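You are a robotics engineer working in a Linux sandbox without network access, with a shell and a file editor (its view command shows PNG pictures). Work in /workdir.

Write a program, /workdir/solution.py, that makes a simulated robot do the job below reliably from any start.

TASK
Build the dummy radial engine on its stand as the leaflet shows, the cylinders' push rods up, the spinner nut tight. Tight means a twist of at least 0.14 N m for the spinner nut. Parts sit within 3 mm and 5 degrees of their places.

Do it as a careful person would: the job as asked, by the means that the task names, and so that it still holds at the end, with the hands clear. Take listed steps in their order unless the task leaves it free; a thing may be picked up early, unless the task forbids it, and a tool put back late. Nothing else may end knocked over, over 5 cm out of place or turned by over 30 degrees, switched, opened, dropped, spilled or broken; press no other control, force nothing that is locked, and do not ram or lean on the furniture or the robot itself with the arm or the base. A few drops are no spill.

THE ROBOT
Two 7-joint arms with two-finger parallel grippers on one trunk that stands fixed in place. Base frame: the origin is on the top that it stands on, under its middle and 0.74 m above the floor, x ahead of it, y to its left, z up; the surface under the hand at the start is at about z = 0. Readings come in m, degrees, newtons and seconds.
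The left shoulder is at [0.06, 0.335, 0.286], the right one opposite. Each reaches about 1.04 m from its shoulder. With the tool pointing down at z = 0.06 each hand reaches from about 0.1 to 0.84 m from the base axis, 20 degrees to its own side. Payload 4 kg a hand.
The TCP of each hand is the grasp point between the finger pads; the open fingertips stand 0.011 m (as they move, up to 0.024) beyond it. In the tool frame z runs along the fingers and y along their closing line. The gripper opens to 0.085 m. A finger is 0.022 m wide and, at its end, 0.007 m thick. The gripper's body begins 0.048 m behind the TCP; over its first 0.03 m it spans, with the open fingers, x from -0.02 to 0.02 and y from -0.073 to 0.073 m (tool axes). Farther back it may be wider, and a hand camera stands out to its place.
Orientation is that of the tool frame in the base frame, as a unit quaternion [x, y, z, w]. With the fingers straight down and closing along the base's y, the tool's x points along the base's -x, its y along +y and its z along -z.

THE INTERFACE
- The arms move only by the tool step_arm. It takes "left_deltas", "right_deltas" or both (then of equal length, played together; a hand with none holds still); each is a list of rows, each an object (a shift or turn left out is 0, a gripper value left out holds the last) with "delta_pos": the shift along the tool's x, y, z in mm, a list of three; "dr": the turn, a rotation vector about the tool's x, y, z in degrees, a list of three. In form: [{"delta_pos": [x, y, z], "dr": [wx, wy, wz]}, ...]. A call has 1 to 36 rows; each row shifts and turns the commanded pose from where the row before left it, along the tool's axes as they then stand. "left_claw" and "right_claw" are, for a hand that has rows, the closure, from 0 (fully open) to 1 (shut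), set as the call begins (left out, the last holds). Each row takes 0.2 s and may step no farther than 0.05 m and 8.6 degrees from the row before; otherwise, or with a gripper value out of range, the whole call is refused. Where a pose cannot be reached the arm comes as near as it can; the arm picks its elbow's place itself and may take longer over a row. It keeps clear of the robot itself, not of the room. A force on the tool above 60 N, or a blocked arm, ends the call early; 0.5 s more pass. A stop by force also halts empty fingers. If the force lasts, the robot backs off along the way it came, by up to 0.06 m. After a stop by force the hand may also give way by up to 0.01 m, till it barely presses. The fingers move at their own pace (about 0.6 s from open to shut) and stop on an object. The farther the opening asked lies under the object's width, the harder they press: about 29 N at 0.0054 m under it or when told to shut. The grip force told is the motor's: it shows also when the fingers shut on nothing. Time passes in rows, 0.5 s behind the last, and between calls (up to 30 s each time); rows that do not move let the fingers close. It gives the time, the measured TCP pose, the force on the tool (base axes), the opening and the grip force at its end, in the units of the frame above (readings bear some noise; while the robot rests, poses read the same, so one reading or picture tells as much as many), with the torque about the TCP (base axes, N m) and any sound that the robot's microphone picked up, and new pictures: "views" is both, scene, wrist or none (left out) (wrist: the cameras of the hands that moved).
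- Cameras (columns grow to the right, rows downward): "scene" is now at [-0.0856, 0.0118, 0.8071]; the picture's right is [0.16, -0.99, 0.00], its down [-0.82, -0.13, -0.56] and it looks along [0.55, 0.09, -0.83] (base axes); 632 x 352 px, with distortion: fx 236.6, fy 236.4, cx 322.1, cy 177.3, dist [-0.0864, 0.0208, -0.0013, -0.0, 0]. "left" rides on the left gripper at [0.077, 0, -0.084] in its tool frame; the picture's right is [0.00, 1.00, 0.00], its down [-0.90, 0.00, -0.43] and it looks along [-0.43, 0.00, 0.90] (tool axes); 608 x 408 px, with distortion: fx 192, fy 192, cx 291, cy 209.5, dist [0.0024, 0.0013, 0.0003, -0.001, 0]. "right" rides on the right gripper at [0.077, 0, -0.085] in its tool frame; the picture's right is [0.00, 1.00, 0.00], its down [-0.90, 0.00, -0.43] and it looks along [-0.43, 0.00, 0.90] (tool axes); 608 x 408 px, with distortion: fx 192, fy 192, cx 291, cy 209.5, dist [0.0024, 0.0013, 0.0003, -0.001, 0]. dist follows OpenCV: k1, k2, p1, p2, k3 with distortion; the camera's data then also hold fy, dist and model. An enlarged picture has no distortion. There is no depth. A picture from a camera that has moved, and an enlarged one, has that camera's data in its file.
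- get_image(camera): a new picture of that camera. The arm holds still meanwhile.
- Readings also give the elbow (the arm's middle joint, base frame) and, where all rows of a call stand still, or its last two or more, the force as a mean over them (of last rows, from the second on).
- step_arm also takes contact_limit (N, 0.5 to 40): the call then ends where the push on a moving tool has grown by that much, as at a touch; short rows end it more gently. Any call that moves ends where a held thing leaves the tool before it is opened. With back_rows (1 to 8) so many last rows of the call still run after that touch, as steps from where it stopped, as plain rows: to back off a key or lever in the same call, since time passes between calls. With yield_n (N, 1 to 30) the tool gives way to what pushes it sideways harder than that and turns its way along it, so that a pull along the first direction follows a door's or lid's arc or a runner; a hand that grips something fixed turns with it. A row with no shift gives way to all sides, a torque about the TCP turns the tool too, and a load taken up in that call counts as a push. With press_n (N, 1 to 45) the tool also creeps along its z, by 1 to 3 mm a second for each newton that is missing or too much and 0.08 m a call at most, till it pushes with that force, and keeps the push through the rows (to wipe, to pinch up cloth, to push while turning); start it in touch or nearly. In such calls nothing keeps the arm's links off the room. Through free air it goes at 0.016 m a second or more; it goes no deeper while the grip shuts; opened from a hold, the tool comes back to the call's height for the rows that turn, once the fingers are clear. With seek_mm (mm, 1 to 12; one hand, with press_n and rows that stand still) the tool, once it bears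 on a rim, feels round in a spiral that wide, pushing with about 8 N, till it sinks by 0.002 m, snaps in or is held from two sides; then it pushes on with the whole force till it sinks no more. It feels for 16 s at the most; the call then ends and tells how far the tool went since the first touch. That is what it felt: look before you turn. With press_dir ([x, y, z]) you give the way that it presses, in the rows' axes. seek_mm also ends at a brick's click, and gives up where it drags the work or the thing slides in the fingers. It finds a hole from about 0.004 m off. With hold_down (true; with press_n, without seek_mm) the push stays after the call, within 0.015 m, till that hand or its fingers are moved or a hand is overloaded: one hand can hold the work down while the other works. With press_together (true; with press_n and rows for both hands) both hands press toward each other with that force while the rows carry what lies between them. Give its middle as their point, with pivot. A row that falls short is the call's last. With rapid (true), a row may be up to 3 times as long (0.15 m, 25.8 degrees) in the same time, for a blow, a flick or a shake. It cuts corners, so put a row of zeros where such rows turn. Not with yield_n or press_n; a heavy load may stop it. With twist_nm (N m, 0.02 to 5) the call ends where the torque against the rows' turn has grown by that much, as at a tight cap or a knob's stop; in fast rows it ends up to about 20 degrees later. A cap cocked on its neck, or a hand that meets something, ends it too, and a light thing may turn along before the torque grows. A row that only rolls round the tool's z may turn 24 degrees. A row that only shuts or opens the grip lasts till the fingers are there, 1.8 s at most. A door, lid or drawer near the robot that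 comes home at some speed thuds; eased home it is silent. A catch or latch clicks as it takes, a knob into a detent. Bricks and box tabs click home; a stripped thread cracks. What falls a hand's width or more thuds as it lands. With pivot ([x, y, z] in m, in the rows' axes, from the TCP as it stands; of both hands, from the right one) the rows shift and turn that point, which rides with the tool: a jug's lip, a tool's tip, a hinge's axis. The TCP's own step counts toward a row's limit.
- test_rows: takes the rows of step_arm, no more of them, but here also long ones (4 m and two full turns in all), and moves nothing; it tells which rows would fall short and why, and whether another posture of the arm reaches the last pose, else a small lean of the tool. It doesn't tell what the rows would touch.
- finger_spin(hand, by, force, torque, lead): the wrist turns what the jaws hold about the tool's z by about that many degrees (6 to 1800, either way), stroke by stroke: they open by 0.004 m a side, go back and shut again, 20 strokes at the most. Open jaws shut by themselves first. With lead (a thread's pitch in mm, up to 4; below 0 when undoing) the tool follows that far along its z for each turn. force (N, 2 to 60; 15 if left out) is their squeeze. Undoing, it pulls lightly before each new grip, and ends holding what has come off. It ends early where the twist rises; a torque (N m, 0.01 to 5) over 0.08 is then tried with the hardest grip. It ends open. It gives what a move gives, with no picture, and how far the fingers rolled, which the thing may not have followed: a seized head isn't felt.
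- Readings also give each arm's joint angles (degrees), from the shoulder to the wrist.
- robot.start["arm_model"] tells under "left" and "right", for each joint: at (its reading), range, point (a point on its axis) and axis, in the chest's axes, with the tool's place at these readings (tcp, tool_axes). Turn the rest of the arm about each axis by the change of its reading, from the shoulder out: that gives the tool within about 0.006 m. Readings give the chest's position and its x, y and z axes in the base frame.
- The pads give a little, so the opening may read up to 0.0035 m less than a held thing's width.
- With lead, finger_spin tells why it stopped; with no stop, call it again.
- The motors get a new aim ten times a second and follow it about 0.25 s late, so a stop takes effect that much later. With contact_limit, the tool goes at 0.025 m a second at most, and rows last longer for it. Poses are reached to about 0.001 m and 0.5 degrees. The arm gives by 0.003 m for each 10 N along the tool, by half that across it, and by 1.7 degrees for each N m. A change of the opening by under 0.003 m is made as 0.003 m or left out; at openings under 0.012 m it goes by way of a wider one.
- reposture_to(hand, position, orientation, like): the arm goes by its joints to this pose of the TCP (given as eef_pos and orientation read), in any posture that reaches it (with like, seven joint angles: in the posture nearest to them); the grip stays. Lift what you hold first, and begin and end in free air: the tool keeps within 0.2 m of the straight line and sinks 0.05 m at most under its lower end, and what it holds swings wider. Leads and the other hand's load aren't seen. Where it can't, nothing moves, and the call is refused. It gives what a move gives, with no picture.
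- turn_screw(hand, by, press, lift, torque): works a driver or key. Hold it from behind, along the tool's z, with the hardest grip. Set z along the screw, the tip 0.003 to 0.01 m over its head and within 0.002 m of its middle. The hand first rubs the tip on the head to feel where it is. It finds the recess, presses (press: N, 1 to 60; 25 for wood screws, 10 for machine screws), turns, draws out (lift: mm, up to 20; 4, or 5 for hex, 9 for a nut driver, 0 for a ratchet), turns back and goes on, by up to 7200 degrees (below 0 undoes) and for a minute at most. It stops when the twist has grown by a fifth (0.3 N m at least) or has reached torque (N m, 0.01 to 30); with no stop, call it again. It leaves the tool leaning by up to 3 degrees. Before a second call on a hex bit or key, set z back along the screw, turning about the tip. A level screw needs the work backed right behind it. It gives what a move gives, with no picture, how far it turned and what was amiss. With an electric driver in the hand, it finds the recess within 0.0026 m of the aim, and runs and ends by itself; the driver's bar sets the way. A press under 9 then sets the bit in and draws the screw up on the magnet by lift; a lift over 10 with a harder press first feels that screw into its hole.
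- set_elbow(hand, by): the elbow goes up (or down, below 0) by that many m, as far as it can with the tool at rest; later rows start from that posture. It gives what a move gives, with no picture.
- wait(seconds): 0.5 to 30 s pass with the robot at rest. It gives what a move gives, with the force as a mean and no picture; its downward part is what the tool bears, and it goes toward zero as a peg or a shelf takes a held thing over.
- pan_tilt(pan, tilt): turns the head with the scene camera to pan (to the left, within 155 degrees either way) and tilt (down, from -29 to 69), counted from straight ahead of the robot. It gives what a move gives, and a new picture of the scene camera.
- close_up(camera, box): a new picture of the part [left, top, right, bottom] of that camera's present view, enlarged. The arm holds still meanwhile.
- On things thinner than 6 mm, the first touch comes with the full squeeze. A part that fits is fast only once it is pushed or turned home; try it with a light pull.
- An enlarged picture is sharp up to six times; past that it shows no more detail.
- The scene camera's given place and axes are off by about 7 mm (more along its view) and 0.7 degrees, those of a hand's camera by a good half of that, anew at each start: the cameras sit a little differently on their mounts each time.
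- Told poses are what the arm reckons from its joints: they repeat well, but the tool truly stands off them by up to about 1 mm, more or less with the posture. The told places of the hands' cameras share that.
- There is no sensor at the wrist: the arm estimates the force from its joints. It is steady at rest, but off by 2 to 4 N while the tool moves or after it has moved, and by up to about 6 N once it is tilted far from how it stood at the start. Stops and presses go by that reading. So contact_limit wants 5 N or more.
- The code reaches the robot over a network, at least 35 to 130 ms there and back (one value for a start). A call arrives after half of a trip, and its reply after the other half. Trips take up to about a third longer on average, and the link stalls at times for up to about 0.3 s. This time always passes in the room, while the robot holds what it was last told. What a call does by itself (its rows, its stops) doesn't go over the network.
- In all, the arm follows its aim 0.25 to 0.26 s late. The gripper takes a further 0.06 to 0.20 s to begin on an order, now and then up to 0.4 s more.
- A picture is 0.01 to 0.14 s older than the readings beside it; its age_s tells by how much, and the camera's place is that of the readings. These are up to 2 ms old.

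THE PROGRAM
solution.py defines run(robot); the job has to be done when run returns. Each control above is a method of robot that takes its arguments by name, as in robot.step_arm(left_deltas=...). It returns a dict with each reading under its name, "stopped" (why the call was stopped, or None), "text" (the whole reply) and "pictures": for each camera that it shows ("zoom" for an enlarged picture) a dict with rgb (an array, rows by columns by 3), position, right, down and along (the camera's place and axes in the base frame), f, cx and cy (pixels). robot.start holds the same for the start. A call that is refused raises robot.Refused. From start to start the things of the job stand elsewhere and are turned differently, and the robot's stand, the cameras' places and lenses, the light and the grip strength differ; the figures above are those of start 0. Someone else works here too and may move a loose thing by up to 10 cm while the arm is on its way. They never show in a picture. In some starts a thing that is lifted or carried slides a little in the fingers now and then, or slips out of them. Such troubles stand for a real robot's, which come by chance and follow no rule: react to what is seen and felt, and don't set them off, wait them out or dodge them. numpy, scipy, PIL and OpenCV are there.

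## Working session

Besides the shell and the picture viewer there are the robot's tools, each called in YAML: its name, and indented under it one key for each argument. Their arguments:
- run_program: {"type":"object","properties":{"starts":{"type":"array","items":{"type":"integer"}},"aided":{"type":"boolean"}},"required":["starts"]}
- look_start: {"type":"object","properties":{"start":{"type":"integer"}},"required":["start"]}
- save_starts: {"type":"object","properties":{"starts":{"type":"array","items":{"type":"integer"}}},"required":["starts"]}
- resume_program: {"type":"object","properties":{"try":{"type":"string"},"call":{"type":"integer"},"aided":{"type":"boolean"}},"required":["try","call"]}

Start 0 reads:
t: 0.0
left_eef_pos: [0.3824, 0.2553, 0.3782]
left_orientation: [-0.001, 1.0, 0.002, 0.0]
left_ft_force: [0.0, 0.0, 0.0]
left_ft_torque: [0.0, 0.0, 0.0]
left_gripper_width: 0.0853
left_gripper_force: 0.0
left_joint angles: [-2.0, 2.9, -15.9, 90.6, 1.0, 86.7, 166.0]
left_elbow: [0.0789, 0.3361, 0.7062]
right_eef_pos: [0.3597, -0.1125, 0.3987]
right_orientation: [0.002, 1.0, 0.0, 0.0]
right_ft_force: [0.0, 0.0, 0.0]
right_ft_torque: [0.0, 0.0, 0.0]
right_gripper_width: 0.0853
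right_gripper_force: 0.1
right_joint angles: [17.2, 8.9, -22.6, 80.7, 3.4, 91.1, 140.4]
right_elbow: [0.121, -0.3169, 0.702]
chest position: [0.0, 0.0, 0.286]
chest axes: [[1.0, 0.0, 0.0], [0.0, 1.0, 0.0], [0.0, 0.0, 1.0]]
head pan, tilt: [9.0, 56.3]
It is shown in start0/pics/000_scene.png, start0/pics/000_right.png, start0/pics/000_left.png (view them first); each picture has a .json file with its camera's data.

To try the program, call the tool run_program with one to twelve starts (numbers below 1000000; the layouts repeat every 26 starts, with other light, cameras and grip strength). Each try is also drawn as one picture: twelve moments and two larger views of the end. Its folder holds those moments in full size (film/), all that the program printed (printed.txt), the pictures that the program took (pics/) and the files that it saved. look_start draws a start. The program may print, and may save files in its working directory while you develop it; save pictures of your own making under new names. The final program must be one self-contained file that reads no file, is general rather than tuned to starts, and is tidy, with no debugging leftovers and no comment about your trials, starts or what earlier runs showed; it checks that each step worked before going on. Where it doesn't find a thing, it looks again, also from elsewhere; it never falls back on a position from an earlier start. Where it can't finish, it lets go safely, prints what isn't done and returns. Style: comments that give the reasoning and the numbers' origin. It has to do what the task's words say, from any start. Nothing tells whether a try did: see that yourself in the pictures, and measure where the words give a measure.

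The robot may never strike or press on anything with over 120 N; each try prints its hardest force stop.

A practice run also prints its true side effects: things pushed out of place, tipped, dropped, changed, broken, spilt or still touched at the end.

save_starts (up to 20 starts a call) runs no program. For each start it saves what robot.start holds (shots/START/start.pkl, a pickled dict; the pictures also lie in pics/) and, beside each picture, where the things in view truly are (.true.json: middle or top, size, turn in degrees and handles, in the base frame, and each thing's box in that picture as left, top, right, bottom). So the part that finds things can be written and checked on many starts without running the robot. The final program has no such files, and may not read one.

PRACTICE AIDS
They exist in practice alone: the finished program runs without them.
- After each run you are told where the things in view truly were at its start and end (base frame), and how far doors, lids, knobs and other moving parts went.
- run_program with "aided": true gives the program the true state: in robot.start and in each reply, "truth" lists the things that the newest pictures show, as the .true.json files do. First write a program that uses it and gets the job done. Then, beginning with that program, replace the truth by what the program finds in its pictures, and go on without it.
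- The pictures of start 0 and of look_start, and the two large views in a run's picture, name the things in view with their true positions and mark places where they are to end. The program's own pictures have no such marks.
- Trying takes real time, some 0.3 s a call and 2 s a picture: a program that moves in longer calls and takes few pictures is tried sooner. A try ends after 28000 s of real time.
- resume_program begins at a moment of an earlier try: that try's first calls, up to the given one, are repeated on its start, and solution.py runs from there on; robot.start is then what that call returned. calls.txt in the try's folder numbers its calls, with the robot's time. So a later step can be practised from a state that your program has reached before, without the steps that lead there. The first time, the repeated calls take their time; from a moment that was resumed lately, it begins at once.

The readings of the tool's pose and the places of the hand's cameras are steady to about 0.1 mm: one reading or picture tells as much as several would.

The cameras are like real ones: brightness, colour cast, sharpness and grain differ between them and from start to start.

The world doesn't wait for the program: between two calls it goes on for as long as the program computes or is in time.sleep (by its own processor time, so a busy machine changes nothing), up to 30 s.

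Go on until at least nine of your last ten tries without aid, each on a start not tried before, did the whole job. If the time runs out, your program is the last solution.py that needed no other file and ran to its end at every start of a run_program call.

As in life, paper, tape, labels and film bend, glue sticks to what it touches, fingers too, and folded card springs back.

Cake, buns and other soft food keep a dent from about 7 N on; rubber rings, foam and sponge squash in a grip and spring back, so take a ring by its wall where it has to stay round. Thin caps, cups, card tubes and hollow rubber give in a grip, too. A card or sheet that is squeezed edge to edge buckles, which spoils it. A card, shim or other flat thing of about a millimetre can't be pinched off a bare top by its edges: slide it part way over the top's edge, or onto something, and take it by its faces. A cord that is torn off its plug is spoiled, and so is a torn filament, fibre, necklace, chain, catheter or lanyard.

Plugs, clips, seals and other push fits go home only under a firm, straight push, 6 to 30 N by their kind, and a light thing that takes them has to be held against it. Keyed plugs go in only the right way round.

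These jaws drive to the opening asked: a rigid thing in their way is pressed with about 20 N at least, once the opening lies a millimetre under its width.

```bash
cd /workdir; ls -laR . | head -50; cat start0/pics/*.json; nproc; free -g; python3 -c "import cv2, scipy, numpy; print(cv2.__version__, scipy.__version__, numpy.__version__)"; pip list 2>/dev/null
```

```text
.:
total 16
drwxr-xr-x  4 agent agent 4096 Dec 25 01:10 .
drwxr-xr-x 22 root  root  4096 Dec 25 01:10 ..
drwxr-xr-x  2 agent agent 4096 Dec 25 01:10 pics
drwxr-xr-x  3 agent agent 4096 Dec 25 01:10 start0

./pics:
total 8
drwxr-xr-x 2 agent agent 4096 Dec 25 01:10 .
drwxr-xr-x 4 agent agent 4096 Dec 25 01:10 ..

./start0:
total 12
drwxr-xr-x 3 agent agent 4096 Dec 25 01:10 .
drwxr-xr-x 4 agent agent 4096 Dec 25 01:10 ..
drwxr-xr-x 2 agent agent 4096 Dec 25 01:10 pics

./start0/pics:
total 1172
drwxr-xr-x 2 agent agent   4096 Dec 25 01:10 .
drwxr-xr-x 3 agent agent   4096 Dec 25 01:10 ..
-rw-r--r-- 1 agent agent    271 Jan  1  1970 000_left.json
-rw-r--r-- 1 agent agent 430551 Jan  1  1970 000_left.png
-rw-r--r-- 1 agent agent    274 Jan  1  1970 000_right.json
-rw-r--r-- 1 agent agent 406519 Jan  1  1970 000_right.png
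-rw-r--r-- 1 agent agent    276 Jan  1  1970 000_scene.json
-rw-r--r-- 1 agent agent 335725 Jan  1  1970 000_scene.png
{"position": [0.3049, 0.2557, 0.4619], "right": [-0.0003, 1.0, 0.001], "down": [0.9026, -0.0002, 0.4303], "along": [0.4303, 0.001, -0.9027], "f": 192.0, "cx": 291.0, "cy": 209.5, "fy": 192.0, "dist": [0.0024, 0.0013, 0.0003, -0.001, 0], "model": "radial", "age_s": 0.045}{"position": [0.2831, -0.1131, 0.4841], "right": [0.004, 1.0, -0.0016], "down": [0.9027, -0.0029, 0.4305], "along": [0.4305, -0.0031, -0.9027], "f": 192.0, "cx": 291.0, "cy": 209.5, "fy": 192.0, "dist": [0.0024, 0.0013, 0.0003, -0.001, 0], "model": "radial", "age_s": 0.033}{"position": [-0.0856, 0.0118, 0.8071], "right": [0.1568, -0.9876, 0.0], "down": [-0.8213, -0.1304, -0.5553], "along": [0.5485, 0.0871, -0.8316], "f": 236.6, "cx": 322.1, "cy": 177.3, "fy": 236.4, "dist": [-0.0864, 0.0208, -0.0013, -0.0, 0], "model": "radial", "age_s": 0.031}2
               total        used        free      shared  buff/cache   available
Mem:               3           0           3           0           0           3
Swap:              0           0           0
4.12.0 1.16.1 2.3.5
```

View /workdir/start0/pics/000_scene.png

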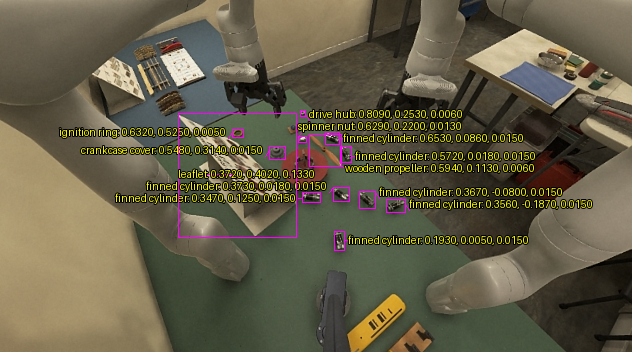

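View /workdir/start0/pics/000_right.png

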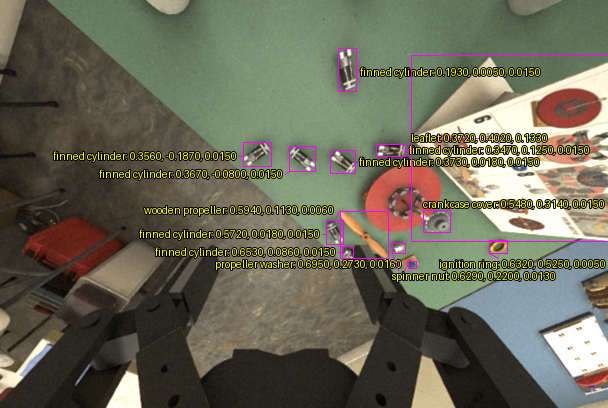

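View /workdir/start0/pics/000_left.png

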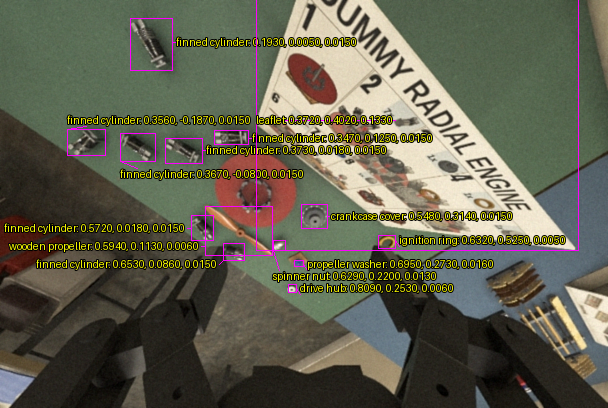

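save_starts:
  starts: [0,1,2,3,4,5,6,7,8,9,10,11,12]

```text
shots/0: start.pkl, pics/000_scene.true.json, pics/000_right.true.json, pics/000_left.true.json
shots/1: start.pkl, pics/000_scene.true.json, pics/000_right.true.json, pics/000_left.true.json
shots/2: start.pkl, pics/000_scene.true.json, pics/000_right.true.json, pics/000_left.true.json
shots/3: start.pkl, pics/000_scene.true.json, pics/000_right.true.json, pics/000_left.true.json
shots/4: start.pkl, pics/000_scene.true.json, pics/000_right.true.json, pics/000_left.true.json
shots/5: start.pkl, pics/000_scene.true.json, pics/000_right.true.json, pics/000_left.true.json
shots/6: start.pkl, pics/000_scene.true.json, pics/000_right.true.json, pics/000_left.true.json
shots/7: start.pkl, pics/000_scene.true.json, pics/000_right.true.json, pics/000_left.true.json
shots/8: start.pkl, pics/000_scene.true.json, pics/000_right.true.json, pics/000_left.true.json
shots/9: start.pkl, pics/000_scene.true.json, pics/000_right.true.json, pics/000_left.true.json
shots/10: start.pkl, pics/000_scene.true.json, pics/000_right.true.json, pics/000_left.true.json
shots/11: start.pkl, pics/000_scene.true.json, pics/000_right.true.json, pics/000_left.true.json
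shots/12: start.pkl, pics/000_scene.true.json, pics/000_right.true.json, pics/000_left.true.json
```

look_start:
  start: 1

```text
t: 0.0
left_eef_pos: [0.4533, 0.4447, 0.4017]
left_orientation: [0.0, 1.0, 0.0, 0.0]
left_ft_force: [0.0, 0.0, 0.0]
left_ft_torque: [0.0, 0.0, 0.0]
left_gripper_width: 0.085
left_gripper_force: 0.1
left_joint angles: [20.7, 16.3, 52.8, 75.4, -13.0, 94.4, -150.1]
left_elbow: [0.1779, 0.2939, 0.688]
right_eef_pos: [0.3756, -0.0198, 0.3406]
right_orientation: [0.0, 1.0, 0.0, 0.0]
right_ft_force: [0.0, 0.0, 0.0]
right_ft_torque: [0.0, 0.0, 0.0]
right_gripper_width: 0.085
right_gripper_force: 0.1
right_joint angles: [43.6, 18.1, -1.0, 78.5, 0.3, 83.5, 135.4]
right_elbow: [0.1581, -0.2441, 0.686]
chest position: [-0.0002, 0.0, 0.2857]
chest axes: [[1.0, 0.0, 0.0], [0.0, 1.0, 0.0], [0.0, 0.0, 1.0]]
head pan, tilt: [26.7, 56.6]
pictures: runs/002_start1/pics/000_scene.png, runs/002_start1/pics/000_right.png, runs/002_start1/pics/000_left.png
```

```bash
cd /workdir; ls shots/0 shots/0/pics; cat shots/0/pics/000_scene.true.json; echo; cat shots/1/pics/000_left.true.json; python3 -c "
import pickle
d=pickle.load(open('shots/0/start.pkl','rb'))
for k,v in d.items():
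    if k=='pictures':
        for c,p in v.items(): print(c,{a:(b if a!='rgb' else b.shape) for a,b in p.items()})
    else: print(k,v)
"
```

```text
shots/0:
pics
start.pkl

shots/0/pics:
000_left.json
000_left.png
000_left.true.json
000_right.json
000_right.png
000_right.true.json
000_scene.json
000_scene.png
000_scene.true.json
{"time_s": 0.0, "things": [{"name": "finned cylinder", "centre": [0.373, 0.018, 0.015], "size": [0.063, 0.026, 0.031], "yaw": -125.0, "tilt": 0, "foot_top_z": [0.0, 0.031], "box": [333, 187, 349, 201]}, {"name": "finned cylinder", "centre": [0.347, 0.125, 0.015], "size": [0.063, 0.026, 0.031], "yaw": -91.0, "tilt": 0, "foot_top_z": [0.0, 0.031], "box": [302, 192, 320, 202]}, {"name": "finned cylinder", "centre": [0.653, 0.086, 0.015], "size": [0.063, 0.026, 0.031], "yaw": 71.0, "tilt": 0, "foot_top_z": [0.0, 0.031], "box": [325, 132, 339, 144]}, {"name": "finned cylinder", "centre": [0.572, 0.018, 0.015], "size": [0.063, 0.026, 0.031], "yaw": 30.0, "tilt": 0, "foot_top_z": [0.0, 0.031], "box": [340, 146, 351, 162]}, {"name": "finned cylinder", "centre": [0.356, -0.187, 0.015], "size": [0.063, 0.026, 0.031], "yaw": -57.0, "tilt": 0, "foot_top_z": [0.0, 0.031], "box": [386, 199, 405, 212]}, {"name": "finned cylinder", "centre": [0.193, 0.005, 0.015], "size": [0.063, 0.026, 0.031], "yaw": -161.0, "tilt": 0, "foot_top_z": [0.0, 0.031], "box": [334, 231, 344, 250]}, {"name": "finned cylinder", "centre": [0.367, -0.08, 0.015], "size": [0.063, 0.026, 0.031], "yaw": 51.0, "tilt": 0, "foot_top_z": [0.0, 0.031], "box": [359, 191, 375, 208]}, {"name": "crankcase cover", "centre": [0.548, 0.314, 0.015], "size": [0.069, 0.069, 0.03], "yaw": -10.0, "tilt": 0, "foot_top_z": [0.0, 0.03], "box": [269, 146, 285, 159]}, {"name": "ignition ring", "centre": [0.632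, 0.525, 0.005], "size": [0.046, 0.046, 0.01], "yaw": 178.0, "tilt": 0, "foot_top_z": [0.0, 0.01], "box": [232, 129, 243, 137]}, {"name": "drive hub", "centre": [0.809, 0.253, 0.006], "size": [0.026, 0.026, 0.012], "yaw": -88.0, "tilt": 0, "foot_top_z": [0.0, 0.012], "box": [300, 110, 305, 116]}, {"name": "wooden propeller", "centre": [0.594, 0.113, 0.006], "size": [0.228, 0.024, 0.012], "yaw": -134.0, "tilt": 0, "foot_top_z": [0.0, 0.012], "box": [309, 134, 341, 166]}, {"name": "propeller washer", "centre": [0.695, 0.273, 0.016], "size": [0.024, 0.024, 0.004], "yaw": 34.0, "tilt": 0, "foot_top_z": [0.014, 0.018]}, {"name": "spinner nut", "centre": [0.629, 0.22, 0.013], "size": [0.026, 0.026, 0.033], "yaw": 114.0, "tilt": 90, "foot_top_z": [0.0, 0.026], "box": [298, 136, 306, 142]}, {"name": "leaflet", "centre": [0.372, 0.402, 0.133], "size": [0.42, 0.193, 0.265], "yaw": 52.0, "tilt": 0, "foot_top_z": [0.0, 0.265], "box": [178, 113, 296, 237]}]}
{"time_s": 0.0, "things": [{"name": "finned cylinder", "centre": [0.883, 0.304, 0.015], "size": [0.063, 0.026, 0.031], "yaw": 37.0, "tilt": 0, "foot_top_z": [0.0, 0.031], "box": [241, 275, 258, 296]}, {"name": "finned cylinder", "centre": [0.575, 0.292, 0.015], "size": [0.063, 0.026, 0.031], "yaw": -74.0, "tilt": 0, "foot_top_z": [0.0, 0.031], "box": [221, 192, 248, 210]}, {"name": "finned cylinder", "centre": [0.698, 0.323, 0.015], "size": [0.063, 0.026, 0.031], "yaw": -54.0, "tilt": 0, "foot_top_z": [0.0, 0.031], "box": [239, 230, 262, 250]}, {"name": "finned cylinder", "centre": [0.77, 0.402, 0.015], "size": [0.063, 0.026, 0.031], "yaw": 164.0, "tilt": 0, "foot_top_z": [0.0, 0.031], "box": [273, 250, 284, 269]}, {"name": "finned cylinder", "centre": [0.577, 0.134, 0.015], "size": [0.063, 0.026, 0.031], "yaw": -45.0, "tilt": 0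, "foot_top_z": [0.0, 0.031], "box": [162, 189, 187, 214]}, {"name": "finned cylinder", "centre": [0.68, 0.118, 0.015], "size": [0.063, 0.026, 0.031], "yaw": -22.0, "tilt": 0, "foot_top_z": [0.0, 0.031], "box": [171, 222, 187, 246]}, {"name": "finned cylinder", "centre": [0.822, 0.203, 0.015], "size": [0.063, 0.026, 0.031], "yaw": -54.0, "tilt": 0, "foot_top_z": [0.0, 0.031]}, {"name": "crankcase cover", "centre": [0.281, 0.233, 0.015], "size": [0.069, 0.069, 0.03], "yaw": -178.0, "tilt": 0, "foot_top_z": [0.0, 0.03], "box": [170, 43, 206, 86]}, {"name": "ignition ring", "centre": [0.306, 0.113, 0.005], "size": [0.046, 0.046, 0.01], "yaw": -147.0, "tilt": 0, "foot_top_z": [0.0, 0.01], "box": [119, 65, 146, 92]}, {"name": "drive hub", "centre": [0.117, 0.148, 0.006], "size": [0.026, 0.026, 0.012], "yaw": 49.0, "tilt": 0, "foot_top_z": [0.0, 0.012]}, {"name": "wooden propeller", "centre": [0.373, 0.386, 0.006], "size": [0.228, 0.024, 0.012], "yaw": 16.0, "tilt": 0, "foot_top_z": [0.0, 0.012], "box": [246, 54, 283, 165]}, {"name": "propeller washer", "centre": [0.183, 0.305, 0.016], "size": [0.024, 0.024, 0.004], "yaw": 171.0, "tilt": 0, "foot_top_z": [0.014, 0.018], "box": [206, -5, 220, 4]}, {"name": "spinner nut", "centre": [0.614, 0.405, 0.013], "size": [0.026, 0.026, 0.033], "yaw": -148.0, "tilt": 90, "foot_top_z": [0.0, 0.026], "box": [273, 209, 285, 221]}, {"name": "leaflet", "centre": [0.474, -0.072, 0.133], "size": [0.42, 0.193, 0.265], "yaw": -173.0, "tilt": 0, "foot_top_z": [0.0, 0.265], "box": [-35, 31, 156, 321]}]}stopped None
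text t: 0.0
left_eef_pos: [0.3824, 0.2553, 0.3782]
left_orientation: [-0.001, 1.0, 0.002, 0.0]
left_ft_force: [0.0, 0.0, 0.0]
left_ft_torque: [0.0, 0.0, 0.0]
left_gripper_width: 0.0853
left_gripper_force: 0.0
left_joint angles: [-2.0, 2.9, -15.9, 90.6, 1.0, 86.7, 166.0]
left_elbow: [0.0789, 0.3361, 0.7062]
right_eef_pos: [0.3597, -0.1125, 0.3987]
right_orientation: [0.002, 1.0, 0.0, 0.0]
right_ft_force: [0.0, 0.0, 0.0]
right_ft_torque: [0.0, 0.0, 0.0]
right_gripper_width: 0.0853
right_gripper_force: 0.1
right_joint angles: [17.2, 8.9, -22.6, 80.7, 3.4, 91.1, 140.4]
right_elbow: [0.121, -0.3169, 0.702]
chest position: [0.0, 0.0, 0.286]
chest axes: [[1.0, 0.0, 0.0], [0.0, 1.0, 0.0], [0.0, 0.0, 1.0]]
head pan, tilt: [9.0, 56.3]
t 0.0
left_eef_pos [0.3824, 0.2553, 0.3782]
left_orientation [-0.001, 1.0, 0.002, 0.0]
left_ft_force [0.0, 0.0, 0.0]
left_ft_torque [0.0, 0.0, 0.0]
left_gripper_width 0.0853
left_gripper_force 0.0
left_joint angles [-2.0, 2.9, -15.9, 90.6, 1.0, 86.7, 166.0]
left_elbow [0.0789, 0.3361, 0.7062]
right_eef_pos [0.3597, -0.1125, 0.3987]
right_orientation [0.002, 1.0, 0.0, 0.0]
right_ft_force [0.0, 0.0, 0.0]
right_ft_torque [0.0, 0.0, 0.0]
right_gripper_width 0.0853
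right_gripper_force 0.1
right_joint angles [17.2, 8.9, -22.6, 80.7, 3.4, 91.1, 140.4]
right_elbow [0.121, -0.3169, 0.702]
chest position [0.0, 0.0, 0.286]
chest axes [[1.0, 0.0, 0.0], [0.0, 1.0, 0.0], [0.0, 0.0, 1.0]]
head pan, tilt [9.0, 56.3]
scene {'position': array([-0.0856,  0.0118,  0.8071]), 'right': array([ 0.1568, -0.9876,  0.    ]), 'down': array([-0.8213, -0.1304, -0.5553]), 'along': array([ 0.5485,  0.0871, -0.8316]), 'f': 236.6, 'cx': 322.1, 'cy': 177.3, 'fy': 236.4, 'dist': array([-0.0864,  0.0208, -0.0013, -0.    ,  0.    ]), 'model': 'radial', 'age_s': 0.031, 'rgb': (352, 632, 3)}
right {'position': array([ 0.2831, -0.1131,  0.4841]), 'right': array([ 0.004 ,  1.    , -0.0016]), 'down': array([ 0.9027, -0.0029,  0.4305]), 'along': array([ 0.4305, -0.0031, -0.9027]), 'f': 192.0, 'cx': 291.0, 'cy': 209.5, 'fy': 192.0, 'dist': array([ 0.0024,  0.0013,  0.0003, -0.001 ,  0.    ]), 'model': 'radial', 'age_s': 0.033, 'rgb': (408, 608, 3)}
left {'position': array([0.3049, 0.2557, 0.4619]), 'right': array([-3.e-04,  1.e+00,  1.e-03]), 'down': array([ 9.026e-01, -2.000e-04,  4.303e-01]), 'along': array([ 0.4303,  0.001 , -0.9027]), 'f': 192.0, 'cx': 291.0, 'cy': 209.5, 'fy': 192.0, 'dist': array([ 0.0024,  0.0013,  0.0003, -0.001 ,  0.    ]), 'model': 'radial', 'age_s': 0.045, 'rgb': (408, 608, 3)}
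arm_model {'left': {'at': [-2.02, 2.88, -15.87, 90.6, 0.95, 86.67, 166.03], 'range': [[-175.0, 175.0], [-126.0, 126.0], [-175.0, 175.0], [2.0, 145.0], [-175.0, 175.0], [-117.0, 117.0], [-175.0, 175.0]], 'point': [[0.06, 0.33, -0.1283], [0.0598, 0.3354, 0.0], [0.0701, 0.3421, 0.2102], [0.0792, 0.3363, 0.4204], [0.2796, 0.2802, 0.4082], [0.3823, 0.2547, 0.402], [0.3822, 0.255, 0.2345]], 'axis': [[0.0, 0.0, -1.0], [-0.0353, 0.9994, 0.0], [0.0502, 0.0018, 0.9987], [0.239, 0.9709, -0.0137], [0.9691, -0.2394, -0.0587], [0.24, 0.9708, 0.0029], [0.0001, 0.003, -1.0]], 'slides': [False, False, False, False, False, False, False], 'tcp': [0.3823, 0.2554, 0.0925], 'tool_axes': [[-1.0, -0.0014, -0.0001], [-0.0014, 1.0, 0.003], [0.0001, 0.003, -1.0]]}, 'right': {'at': [17.18, 8.85, -22.58, 80.73, 3.4, 91.08, 140.4], 'range': [[-175.0, 175.0], [-126.0, 126.0], [-175.0, 175.0], [2.0, 145.0], [-175.0, 175.0], [-117.0, 117.0], [-175.0, 175.0]], 'point': [[0.06, -0.33, -0.1283], [0.0616, -0.3351, 0.0], [0.0944, -0.3317, 0.2079], [0.1213, -0.3172, 0.4162], [0.2782, -0.1799, 0.4205], [0.3598, -0.1124, 0.4225], [0.3597, -0.1123, 0.255]], 'axis': [[0.0, 0.0, 1.0], [-0.2954, 0.9554, 0.0], [-0.1471, -0.0455, -0.9881], [-0.6352, 0.7701, 0.0591], [-0.772, -0.6353, -0.0188], [-0.6354, 0.7722, -0.0002], [-0.0001, 0.0002, 1.0]], 'slides': [False, False, False, False, False, False, False], 'tcp': [0.3597, -0.1124, 0.113], 'tool_axes': [[-1.0, 0.0027, -0.0001], [0.0027, 1.0, -0.0002], [0.0001, -0.0002, -1.0]]}}
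```

View /workdir/runs/002_start1/pics/000_scene.png

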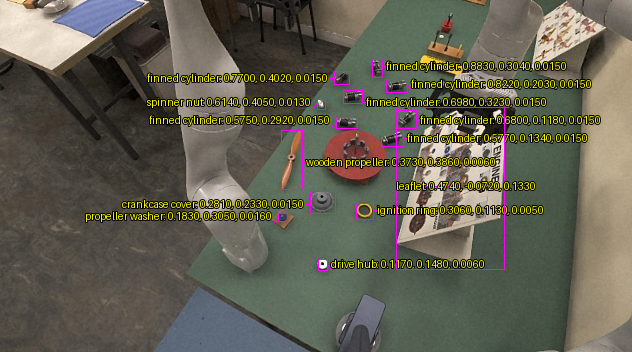

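save_starts:
  starts: [13,14,15,16,17,18,19,20,21,22,23,24,25]

```text
shots/13: start.pkl, pics/000_scene.true.json, pics/000_right.true.json, pics/000_left.true.json
shots/14: start.pkl, pics/000_scene.true.json, pics/000_right.true.json, pics/000_left.true.json
shots/15: start.pkl, pics/000_scene.true.json, pics/000_right.true.json, pics/000_left.true.json
shots/16: start.pkl, pics/000_scene.true.json, pics/000_right.true.json, pics/000_left.true.json
shots/17: start.pkl, pics/000_scene.true.json, pics/000_right.true.json, pics/000_left.true.json
shots/18: start.pkl, pics/000_scene.true.json, pics/000_right.true.json, pics/000_left.true.json
shots/19: start.pkl, pics/000_scene.true.json, pics/000_right.true.json, pics/000_left.true.json
shots/20: start.pkl, pics/000_scene.true.json, pics/000_right.true.json, pics/000_left.true.json
shots/21: start.pkl, pics/000_scene.true.json, pics/000_right.true.json, pics/000_left.true.json
shots/22: start.pkl, pics/000_scene.true.json, pics/000_right.true.json, pics/000_left.true.json
shots/23: start.pkl, pics/000_scene.true.json, pics/000_right.true.json, pics/000_left.true.json
shots/24: start.pkl, pics/000_scene.true.json, pics/000_right.true.json, pics/000_left.true.json
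shots/25: start.pkl, pics/000_scene.true.json, pics/000_right.true.json, pics/000_left.true.json
```

```bash
cd /workdir; mkdir -p tmp; cat > tmp/mont.py <<'E'
import pickle,numpy as np,cv2,sys
ims=[]
for s in range(12):
    d=pickle.load(open(f'shots/{s}/start.pkl','rb'))
    im=d['pictures']['scene']['rgb'].copy()
    cv2.putText(im,str(s),(5,25),0,1,(255,255,0),2)
    ims.append(im)
rows=[np.hstack(ims[i:i+3]) for i in range(0,12,3)]
cv2.imwrite('tmp/m.png',np.vstack(rows)[:,:,::-1])
E
python3 tmp/mont.py
```

```text
(no output)
```

View /workdir/tmp/m.png

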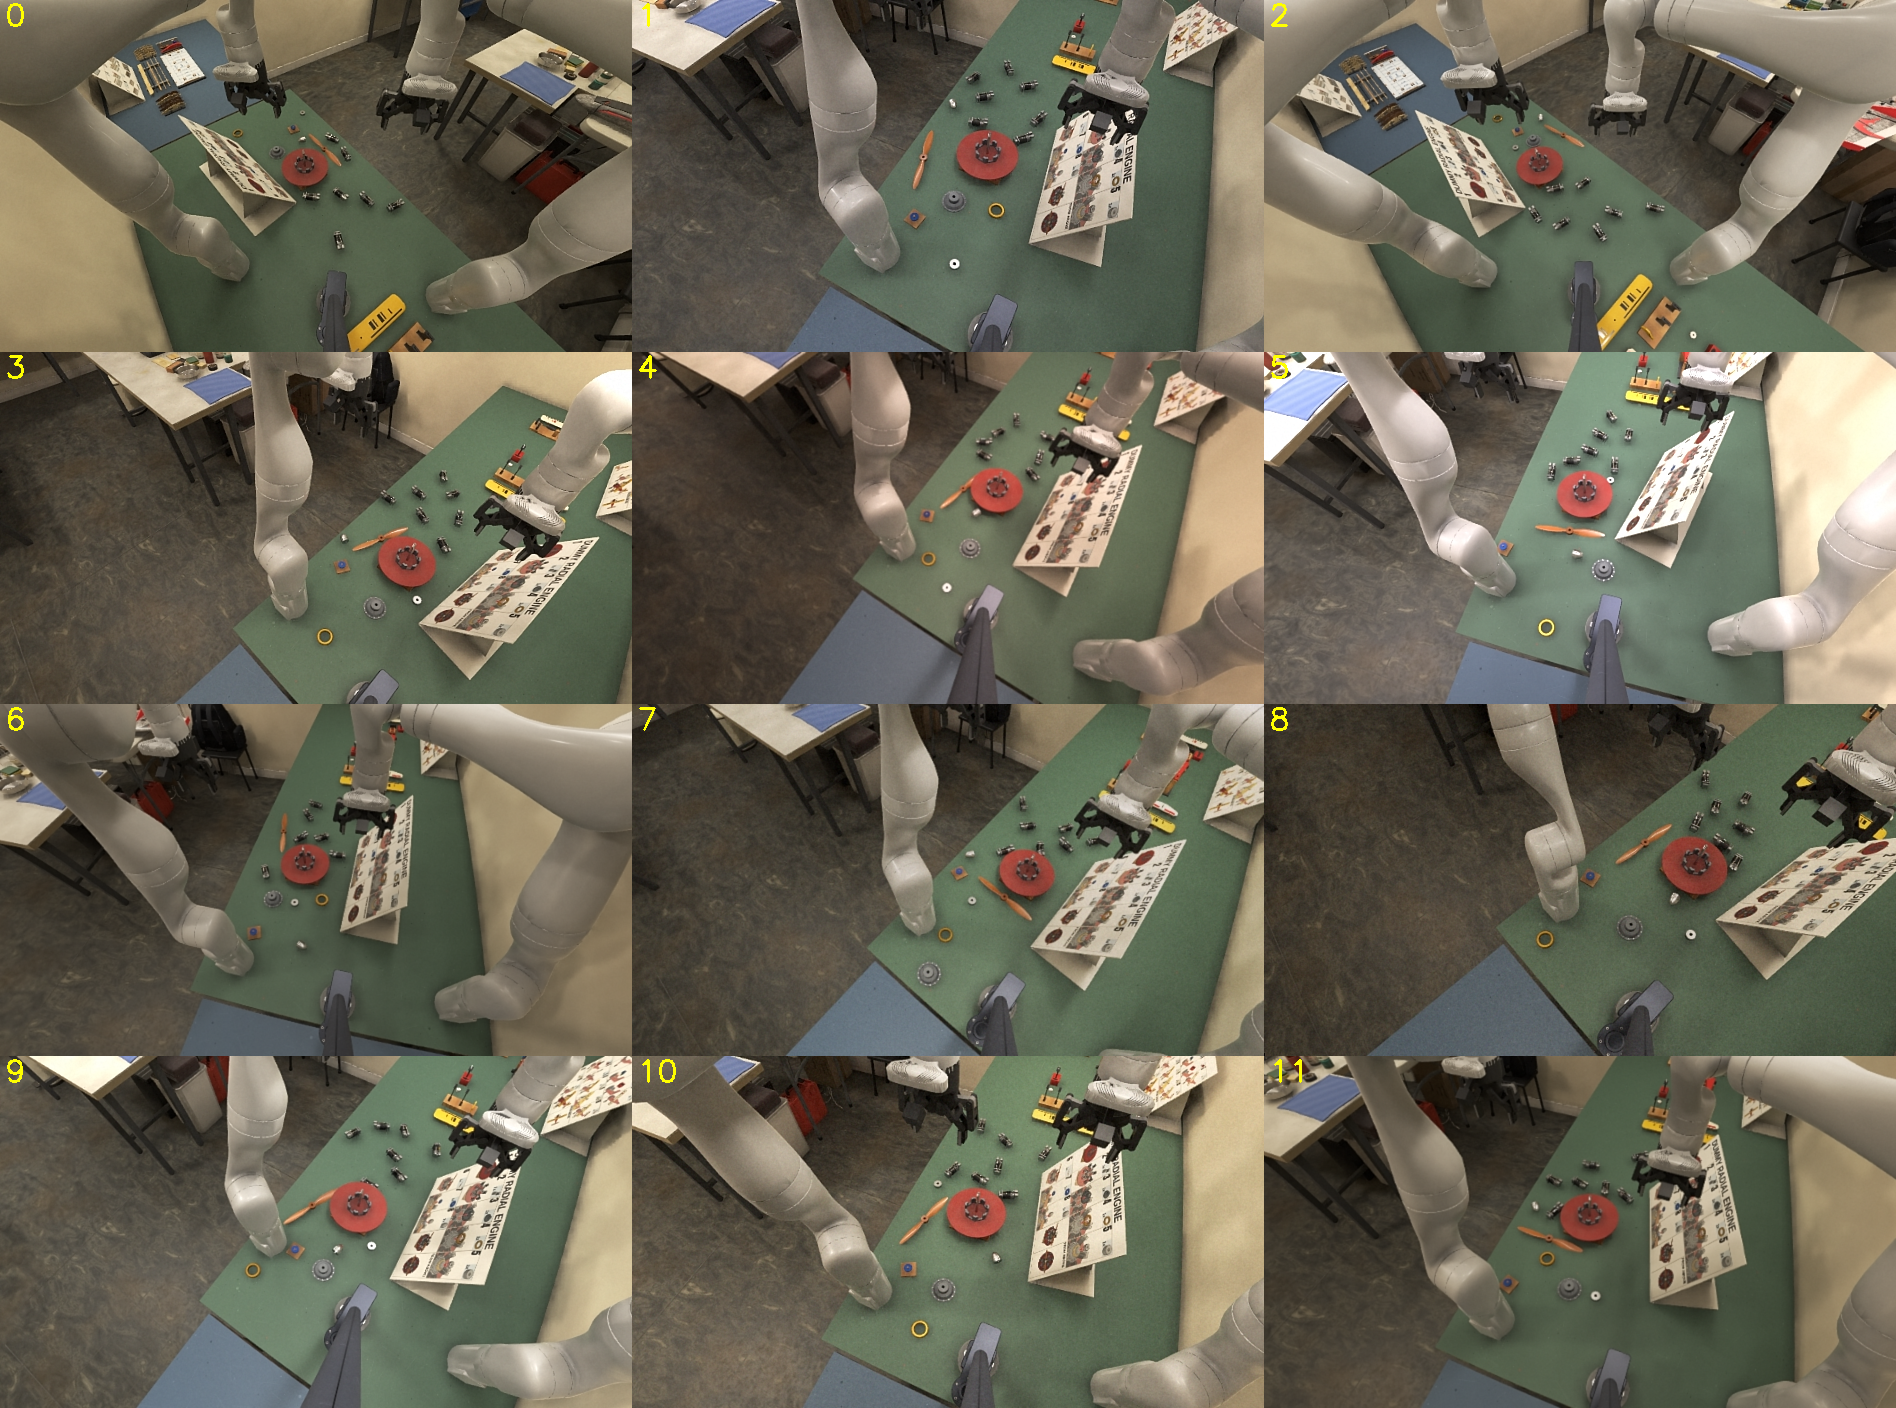

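```bash
cd /workdir; cat > tmp/lay.py <<'E'
import pickle,numpy as np,cv2,sys,json
tiles=[]
for s in range(26):
    T={}
    for c in ['scene','left','right']:
        for t in json.load(open(f'shots/{s}/pics/000_{c}.true.json'))['things']:
            T[(t['name'],tuple(t['centre']))]=t
    d=pickle.load(open(f'shots/{s}/start.pkl','rb'))
    im=np.full((330,380,3),255,np.uint8)
    P=lambda x,y:(int(230-y*300),int(300-x*300))
    cv2.circle(im,P(0,0),5,(0,0,0),-1)
    cv2.circle(im,P(.06,.335),8,(0,0,0),1);cv2.circle(im,P(.06,-.335),8,(0,0,0),1)
    for h in ['left','right']:
        cv2.circle(im,P(*d[h+'_eef_pos'][:2]),4,(255,0,255),1)
    names={}
    for t in T.values():
        names[t['name']]=names.get(t['name'],0)+1
        a=np.radians(t['yaw']);u=np.array([np.cos(a),np.sin(a)]);v=np.array([-u[1],u[0]])
        c=np.array(t['centre'][:2]);L,W=t['size'][:2]
        pts=np.array([P(*(c+i*L/2*u+j*W/2*v)) for i,j in [(1,1),(1,-1),(-1,-1),(-1,1)]])
        col={'finned cylinder':(0,0,0),'leaflet':(200,0,0),'spinner nut':(0,0,255)}.get(t['name'],(0,150,0))
        cv2.polylines(im,[pts],True,col,1)
        if t['name'] not in('finned cylinder',): cv2.putText(im,t['name'].split()[-1][:4],P(*c),0,.35,col)
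    cv2.putText(im,str(s),(5,25),0,1,(0,0,0),2)
    tiles.append(im)
    print(s,names.get('finned cylinder'),len(names),[ (t['name'].split()[-1],t['centre'],t['tilt']) for t in T.values() if t['name'] not in ('finned cylinder',)], d['head pan, tilt'])
    print('    ',[tuple(t['centre'][:2])+(t['tilt'],) for t in T.values() if t['name']=='finned cylinder'])
tiles+= [tiles[0]*0]*4
cv2.imwrite('tmp/m.png',np.vstack([np.hstack(tiles[i:i+5]) for i in range(0,30,5)]))
E
python3 tmp/lay.py
```

```text
0 7 8 [('cover', [0.548, 0.314, 0.015], 0), ('ring', [0.632, 0.525, 0.005], 0), ('hub', [0.809, 0.253, 0.006], 0), ('propeller', [0.594, 0.113, 0.006], 0), ('washer', [0.695, 0.273, 0.016], 0), ('nut', [0.629, 0.22, 0.013], 90), ('leaflet', [0.372, 0.402, 0.133], 0)] [9.0, 56.3]
     [(0.373, 0.018, 0), (0.347, 0.125, 0), (0.653, 0.086, 0), (0.572, 0.018, 0), (0.356, -0.187, 0), (0.193, 0.005, 0), (0.367, -0.08, 0)]
1 7 8 [('cover', [0.281, 0.233, 0.015], 0), ('ring', [0.306, 0.113, 0.005], 0), ('hub', [0.117, 0.148, 0.006], 0), ('propeller', [0.373, 0.386, 0.006], 0), ('washer', [0.183, 0.305, 0.016], 0), ('nut', [0.614, 0.405, 0.013], 90), ('leaflet', [0.474, -0.072, 0.133], 0)] [26.7, 56.6]
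     [(0.883, 0.304, 0), (0.575, 0.292, 0), (0.698, 0.323, 0), (0.77, 0.402, 0), (0.577, 0.134, 0), (0.68, 0.118, 0), (0.822, 0.203, 0)]
2 7 8 [('cover', [0.622, 0.219, 0.015], 0), ('ring', [0.767, 0.411, 0.005], 0), ('hub', [0.58, 0.294, 0.006], 0), ('propeller', [0.652, 0.087, 0.006], 0), ('washer', [0.68, 0.299, 0.016], 0), ('nut', [0.755, 0.2, 0.013], 90), ('leaflet', [0.405, 0.415, 0.133], 0)] [-0.6, 58.1]
     [(0.282, -0.265, 0), (0.191, -0.057, 0), (0.261, 0.173, 0), (0.268, -0.11, 0), (0.392, 0.0, 0), (0.225, 0.077, 0), (0.368, 0.108, 0)]
3 7 9 [('cover', [0.22, 0.141, 0.015], 0), ('ring', [0.054, 0.191, 0.005], 0), ('hub', [0.325, 0.059, 0.006], 0), ('propeller', [0.434, 0.277, 0.006], 0), ('washer', [0.257, 0.306, 0.016], 0), ('nut', [0.343, 0.371, 0.013], 90), ('leaflet', [0.458, -0.115, 0.133], 0), ('peg', [0.257, 0.306, 0.011], 0)] [43.7, 54.0]
     [(0.617, 0.224, 0), (0.864, 0.27, 0), (0.601, 0.368, 0), (0.798, 0.192, 0), (0.709, 0.295, 0), (0.555, 0.098, 0), (0.702, 0.115, 0)]
4 7 9 [('cover', [0.172, 0.132, 0.015], 0), ('ring', [0.069, 0.228, 0.005], 0), ('hub', [0.02, 0.127, 0.006], 0), ('propeller', [0.359, 0.269, 0.006], 0), ('washer', [0.198, 0.321, 0.016], 0), ('nut', [0.289, 0.18, 0.013], 90), ('leaflet', [0.4, -0.113, 0.133], 0), ('peg', [0.198, 0.321, 0.011], 0)] [31.5, 65.4]
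     [(0.533, 0.276, 0), (0.674, 0.285, 0), (0.549, 0.076, 0), (0.762, 0.098, 0), (0.78, 0.249, 0), (0.596, 0.31, 0), (0.64, 0.085, 0)]
5 7 9 [('cover', [0.169, 0.04, 0.015], 0), ('ring', [-0.034, 0.154, 0.005], 0), ('hub', [0.497, 0.089, 0.006], 0), ('propeller', [0.27, 0.174, 0.006], 0), ('washer', [0.162, 0.359, 0.016], 0), ('nut', [0.195, 0.125, 0.013], 90), ('leaflet', [0.453, -0.122, 0.133], 0), ('peg', [0.162, 0.359, 0.011], 0)] [14.7, 62.9]
     [(0.477, 0.3, 0), (0.546, 0.244, 0), (0.7, 0.173, 0), (0.609, 0.192, 0), (0.724, 0.064, 0), (0.812, 0.151, 0), (0.561, 0.086, 0)]
6 7 8 [('cover', [0.297, 0.291, 0.015], 0), ('ring', [0.328, 0.116, 0.005], 0), ('hub', [0.296, 0.209, 0.006], 0), ('propeller', [0.622, 0.349, 0.006], 0), ('washer', [0.158, 0.314, 0.016], 0), ('nut', [0.146, 0.141, 0.013], 90), ('leaflet', [0.43, -0.07, 0.133], 0)] [12.1, 57.3]
     [(0.596, 0.264, 0), (0.785, 0.066, 0), (0.396, 0.351, 0), (0.534, 0.096, 0), (0.808, 0.248, 0), (0.613, 0.178, 0), (0.731, 0.264, 0)]
7 7 8 [('cover', [-0.051, 0.2, 0.015], 0), ('ring', [0.07, 0.238, 0.005], 0), ('hub', [0.213, 0.245, 0.006], 0), ('propeller', [0.291, 0.169, 0.006], 0), ('washer', [0.273, 0.346, 0.016], 0), ('nut', [0.352, 0.363, 0.013], 90), ('leaflet', [0.404, -0.097, 0.133], 0)] [39.1, 59.9]
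     [(0.601, 0.268, 0), (0.693, 0.344, 0), (0.701, 0.029, 0), (0.685, 0.147, 0), (0.532, 0.172, 0), (0.446, 0.27, 0), (0.61, 0.107, 0)]
8 7 9 [('cover', [0.147, 0.159, 0.015], 0), ('ring', [-0.038, 0.285, 0.005], 0), ('hub', [0.247, 0.036, 0.006], 0), ('propeller', [0.371, 0.311, 0.006], 0), ('washer', [0.171, 0.337, 0.016], 0), ('nut', [0.286, 0.13, 0.013], 90), ('leaflet', [0.523, -0.114, 0.133], 0), ('peg', [0.171, 0.337, 0.011], 0)] [47.3, 63.6]
     [(0.712, 0.342, 0), (0.543, 0.25, 0), (0.741, 0.199, 0), (0.636, 0.245, 0), (0.509, 0.08, 0), (0.636, 0.136, 0), (0.539, 0.148, 0)]
9 7 8 [('cover', [0.071, 0.142, 0.015], 0), ('ring', [-0.049, 0.321, 0.005], 0), ('hub', [0.217, 0.056, 0.006], 0), ('propeller', [0.236, 0.295, 0.006], 0), ('washer', [0.075, 0.249, 0.016], 0), ('nut', [0.152, 0.138, 0.013], 90), ('leaflet', [0.37, -0.126, 0.133], 0)] [33.1, 67.3]
     [(0.571, 0.159, 0), (0.674, 0.265, 0), (0.681, 0.035, 0), (0.7, 0.177, 0), (0.578, 0.339, 0), (0.501, 0.105, 0), (0.408, 0.173, 0)]
10 7 9 [('cover', [0.14, 0.156, 0.015], 0), ('ring', [0.016, 0.169, 0.005], 0), ('hub', [0.477, 0.325, 0.006], 0), ('propeller', [0.331, 0.305, 0.006], 0), ('washer', [0.158, 0.275, 0.016], 0), ('nut', [0.291, 0.052, 0.013], 90), ('leaflet', [0.477, -0.123, 0.133], 0), ('peg', [0.158, 0.275, 0.011], 0)] [22.6, 60.1]
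     [(0.63, 0.158, 0), (0.758, 0.019, 0), (0.763, 0.174, 0), (0.805, 0.284, 0), (0.551, 0.3, 0), (0.551, 0.198, 0), (0.522, 0.087, 0)]
11 7 8 [('cover', [0.214, 0.182, 0.015], 0), ('ring', [0.28, 0.281, 0.005], 0), ('hub', [0.217, 0.104, 0.006], 0), ('propeller', [0.348, 0.304, 0.006], 0), ('washer', [0.165, 0.352, 0.016], 0), ('nut', [0.443, 0.393, 0.013], 90), ('leaflet', [0.48, -0.088, 0.133], 0)] [20.5, 55.7]
     [(0.45, 0.328, 0), (0.603, 0.202, 0), (0.596, 0.294, 0), (0.575, 0.385, 0), (0.697, 0.289, 0), (0.808, 0.129, 0), (0.594, 0.127, 0)]
12 7 8 [('cover', [0.835, -0.28, 0.015], 0), ('ring', [0.635, -0.253, 0.005], 0), ('hub', [0.434, -0.088, 0.006], 0), ('propeller', [0.519, -0.382, 0.006], 0), ('washer', [0.722, -0.335, 0.016], 0), ('nut', [0.373, -0.289, 0.013], 90), ('leaflet', [0.511, 0.076, 0.133], 0)] [-19.9, 55.4]
     [(0.263, -0.409, 0), (0.154, -0.384, 0), (0.316, -0.319, 0), (0.19, -0.132, 0), (0.16, -0.239, 0), (0.32, -0.119, 0), (0.245, -0.315, 0)]
13 7 9 [('cover', [0.658, -0.162, 0.015], 0), ('ring', [0.898, -0.38, 0.005], 0), ('hub', [0.246, -0.282, 0.006], 0), ('propeller', [0.644, -0.393, 0.006], 0), ('washer', [0.615, -0.322, 0.016], 0), ('nut', [0.796, -0.121, 0.013], 90), ('leaflet', [0.533, 0.075, 0.133], 0), ('peg', [0.615, -0.322, 0.011], 0)] [-34.7, 55.9]
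     [(0.39, -0.32, 0), (0.193, -0.113, 0), (0.158, -0.362, 0), (0.042, -0.185, 0), (0.338, -0.394, 0), (0.323, -0.223, 0), (0.124, -0.245, 0)]
14 7 8 [('cover', [0.043, 0.179, 0.015], 0), ('ring', [0.19, 0.216, 0.005], 0), ('hub', [0.547, 0.32, 0.006], 0), ('propeller', [0.332, 0.333, 0.006], 0), ('washer', [0.151, 0.138, 0.016], 0), ('nut', [0.289, 0.156, 0.013], 90), ('leaflet', [0.389, -0.122, 0.133], 0)] [-5.0, 63.8]
     [(0.665, 0.181, 0), (0.681, 0.358, 0), (0.548, 0.221, 0), (0.48, 0.306, 0), (0.573, 0.115, 0), (0.716, -0.078, 0), (0.793, 0.287, 0)]
15 7 9 [('cover', [0.131, 0.14, 0.015], 0), ('ring', [0.265, 0.074, 0.005], 0), ('hub', [0.285, 0.263, 0.006], 0), ('propeller', [0.494, 0.305, 0.006], 0), ('washer', [0.327, 0.338, 0.016], 0), ('nut', [0.183, 0.392, 0.013], 90), ('leaflet', [0.548, -0.025, 0.133], 0), ('peg', [0.327, 0.338, 0.011], 0)] [15.3, 58.4]
     [(0.597, 0.201, 0), (0.64, 0.13, 0), (0.46, 0.395, 0), (0.616, 0.414, 0), (0.814, 0.287, 0), (0.742, 0.212, 0), (0.658, 0.321, 0)]
16 7 9 [('cover', [0.218, 0.082, 0.015], 0), ('ring', [0.329, 0.048, 0.005], 0), ('hub', [0.056, 0.235, 0.006], 0), ('propeller', [0.495, 0.334, 0.006], 0), ('washer', [0.207, 0.318, 0.016], 0), ('nut', [0.3, 0.182, 0.013], 90), ('leaflet', [0.525, -0.128, 0.133], 0), ('peg', [0.207, 0.318, 0.011], 0)] [20.9, 54.1]
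     [(0.686, 0.154, 0), (0.573, 0.264, 0), (0.521, 0.057, 0), (0.76, 0.115, 0), (0.609, 0.06, 0), (0.915, 0.3, 0), (0.757, 0.234, 0)]
17 7 8 [('cover', [0.757, -0.411, 0.015], 0), ('ring', [0.634, -0.247, 0.005], 0), ('hub', [0.529, -0.091, 0.006], 0), ('propeller', [0.495, -0.401, 0.006], 0), ('washer', [0.75, -0.272, 0.016], 0), ('nut', [0.789, -0.148, 0.013], 90), ('leaflet', [0.421, 0.059, 0.133], 0)] [-41.8, 62.5]
     [(0.495, -0.312, 0), (0.313, -0.256, 0), (0.179, -0.3, 0), (0.112, -0.061, 0), (0.178, -0.367, 0), (0.14, -0.14, 0), (0.248, -0.165, 0)]
18 7 9 [('cover', [0.302, 0.188, 0.015], 0), ('ring', [0.23, 0.04, 0.005], 0), ('hub', [0.569, 0.2, 0.006], 0), ('propeller', [0.464, 0.323, 0.006], 0), ('washer', [0.277, 0.357, 0.016], 0), ('nut', [0.21, 0.399, 0.013], 90), ('leaflet', [0.501, -0.074, 0.133], 0), ('peg', [0.277, 0.357, 0.011], 0)] [24.9, 54.9]
     [(0.486, 0.425, 0), (0.759, 0.134, 0), (0.697, 0.25, 0), (0.649, 0.171, 0), (0.702, 0.372, 0), (0.849, 0.288, 0), (0.787, 0.277, 0)]
19 7 9 [('cover', [0.843, -0.33, 0.015], 0), ('ring', [0.794, -0.096, 0.005], 0), ('hub', [0.744, -0.363, 0.006], 0), ('propeller', [0.467, -0.356, 0.006], 0), ('washer', [0.644, -0.396, 0.016], 0), ('nut', [0.672, -0.128, 0.013], 90), ('leaflet', [0.445, 0.084, 0.133], 0), ('peg', [0.644, -0.396, 0.011], 0)] [-14.5, 60.1]
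     [(0.355, -0.283, 0), (0.154, -0.265, 0), (0.071, -0.101, 0), (0.24, -0.083, 0), (0.243, -0.162, 0), (0.259, -0.382, 0), (0.15, -0.183, 0)]
20 7 9 [('cover', [0.584, -0.101, 0.015], 0), ('ring', [0.785, -0.232, 0.005], 0), ('hub', [0.586, -0.176, 0.006], 0), ('propeller', [0.438, -0.365, 0.006], 0), ('washer', [0.678, -0.261, 0.016], 0), ('nut', [0.713, -0.085, 0.013], 90), ('leaflet', [0.499, 0.109, 0.133], 0), ('peg', [0.678, -0.261, 0.011], 0)] [-39.2, 64.4]
     [(0.21, -0.041, 0), (-0.026, -0.197, 0), (0.255, -0.174, 0), (0.103, -0.166, 0), (0.255, -0.318, 0), (0.367, -0.297, 0), (0.179, -0.247, 0)]
21 7 8 [('cover', [0.221, 0.18, 0.015], 0), ('ring', [0.321, 0.372, 0.005], 0), ('hub', [0.112, 0.264, 0.006], 0), ('propeller', [0.479, 0.396, 0.006], 0), ('washer', [0.172, 0.313, 0.016], 0), ('nut', [0.19, 0.41, 0.013], 90), ('leaflet', [0.56, -0.07, 0.133], 0)] [27.3, 59.8]
     [(0.64, 0.302, 0), (0.733, 0.102, 0), (0.743, 0.38, 0), (0.849, 0.397, 0), (0.752, 0.279, 0), (0.647, 0.207, 0), (0.563, 0.294, 0)]
22 7 9 [('cover', [0.13, 0.108, 0.015], 0), ('ring', [0.104, 0.237, 0.005], 0), ('hub', [0.222, 0.14, 0.006], 0), ('propeller', [0.232, 0.34, 0.006], 0), ('washer', [0.19, 0.227, 0.016], 0), ('nut', [0.275, 0.078, 0.013], 90), ('leaflet', [0.49, -0.093, 0.133], 0), ('peg', [0.19, 0.227, 0.011], 0)] [44.0, 59.1]
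     [(0.462, 0.363, 0), (0.516, 0.277, 0), (0.763, 0.204, 0), (0.552, 0.086, 0), (0.621, 0.162, 0), (0.458, 0.05, 0), (0.633, 0.066, 0)]
23 7 9 [('cover', [0.215, 0.071, 0.015], 0), ('ring', [-0.054, 0.3, 0.005], 0), ('hub', [0.407, 0.047, 0.006], 0), ('propeller', [0.434, 0.331, 0.006], 0), ('washer', [0.253, 0.285, 0.016], 0), ('nut', [0.269, 0.158, 0.013], 90), ('leaflet', [0.378, -0.13, 0.133], 0), ('peg', [0.253, 0.285, 0.011], 0)] [34.0, 58.2]
     [(0.677, -0.006, 0), (0.7, 0.079, 0), (0.663, 0.2, 0), (0.755, 0.182, 0), (0.724, 0.342, 0), (0.611, 0.091, 0), (0.522, 0.209, 0)]
24 7 9 [('cover', [0.088, 0.161, 0.015], 0), ('ring', [-0.004, 0.241, 0.005], 0), ('hub', [0.27, 0.259, 0.006], 0), ('propeller', [0.481, 0.352, 0.006], 0), ('washer', [0.232, 0.144, 0.016], 0), ('nut', [0.285, 0.365, 0.013], 90), ('leaflet', [0.371, -0.136, 0.133], 0), ('peg', [0.232, 0.144, 0.011], 0)] [22.3, 59.1]
     [(0.698, 0.254, 0), (0.836, 0.273, 0), (0.509, 0.044, 0), (0.602, 0.218, 0), (0.488, 0.251, 0), (0.683, 0.122, 0), (0.779, 0.124, 0)]
25 7 9 [('cover', [0.32, 0.14, 0.015], 0), ('ring', [0.112, 0.222, 0.005], 0), ('hub', [0.513, 0.103, 0.006], 0), ('propeller', [0.367, 0.33, 0.006], 0), ('washer', [0.226, 0.19, 0.016], 0), ('nut', [0.211, 0.366, 0.013], 90), ('leaflet', [0.395, -0.067, 0.133], 0), ('peg', [0.226, 0.19, 0.011], 0)] [24.1, 56.5]
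     [(0.671, 0.39, 0), (0.833, 0.377, 0), (0.527, 0.37, 0), (0.622, 0.147, 0), (0.324, 0.243, 0), (0.705, 0.209, 0), (0.89, 0.158, 0)]
```

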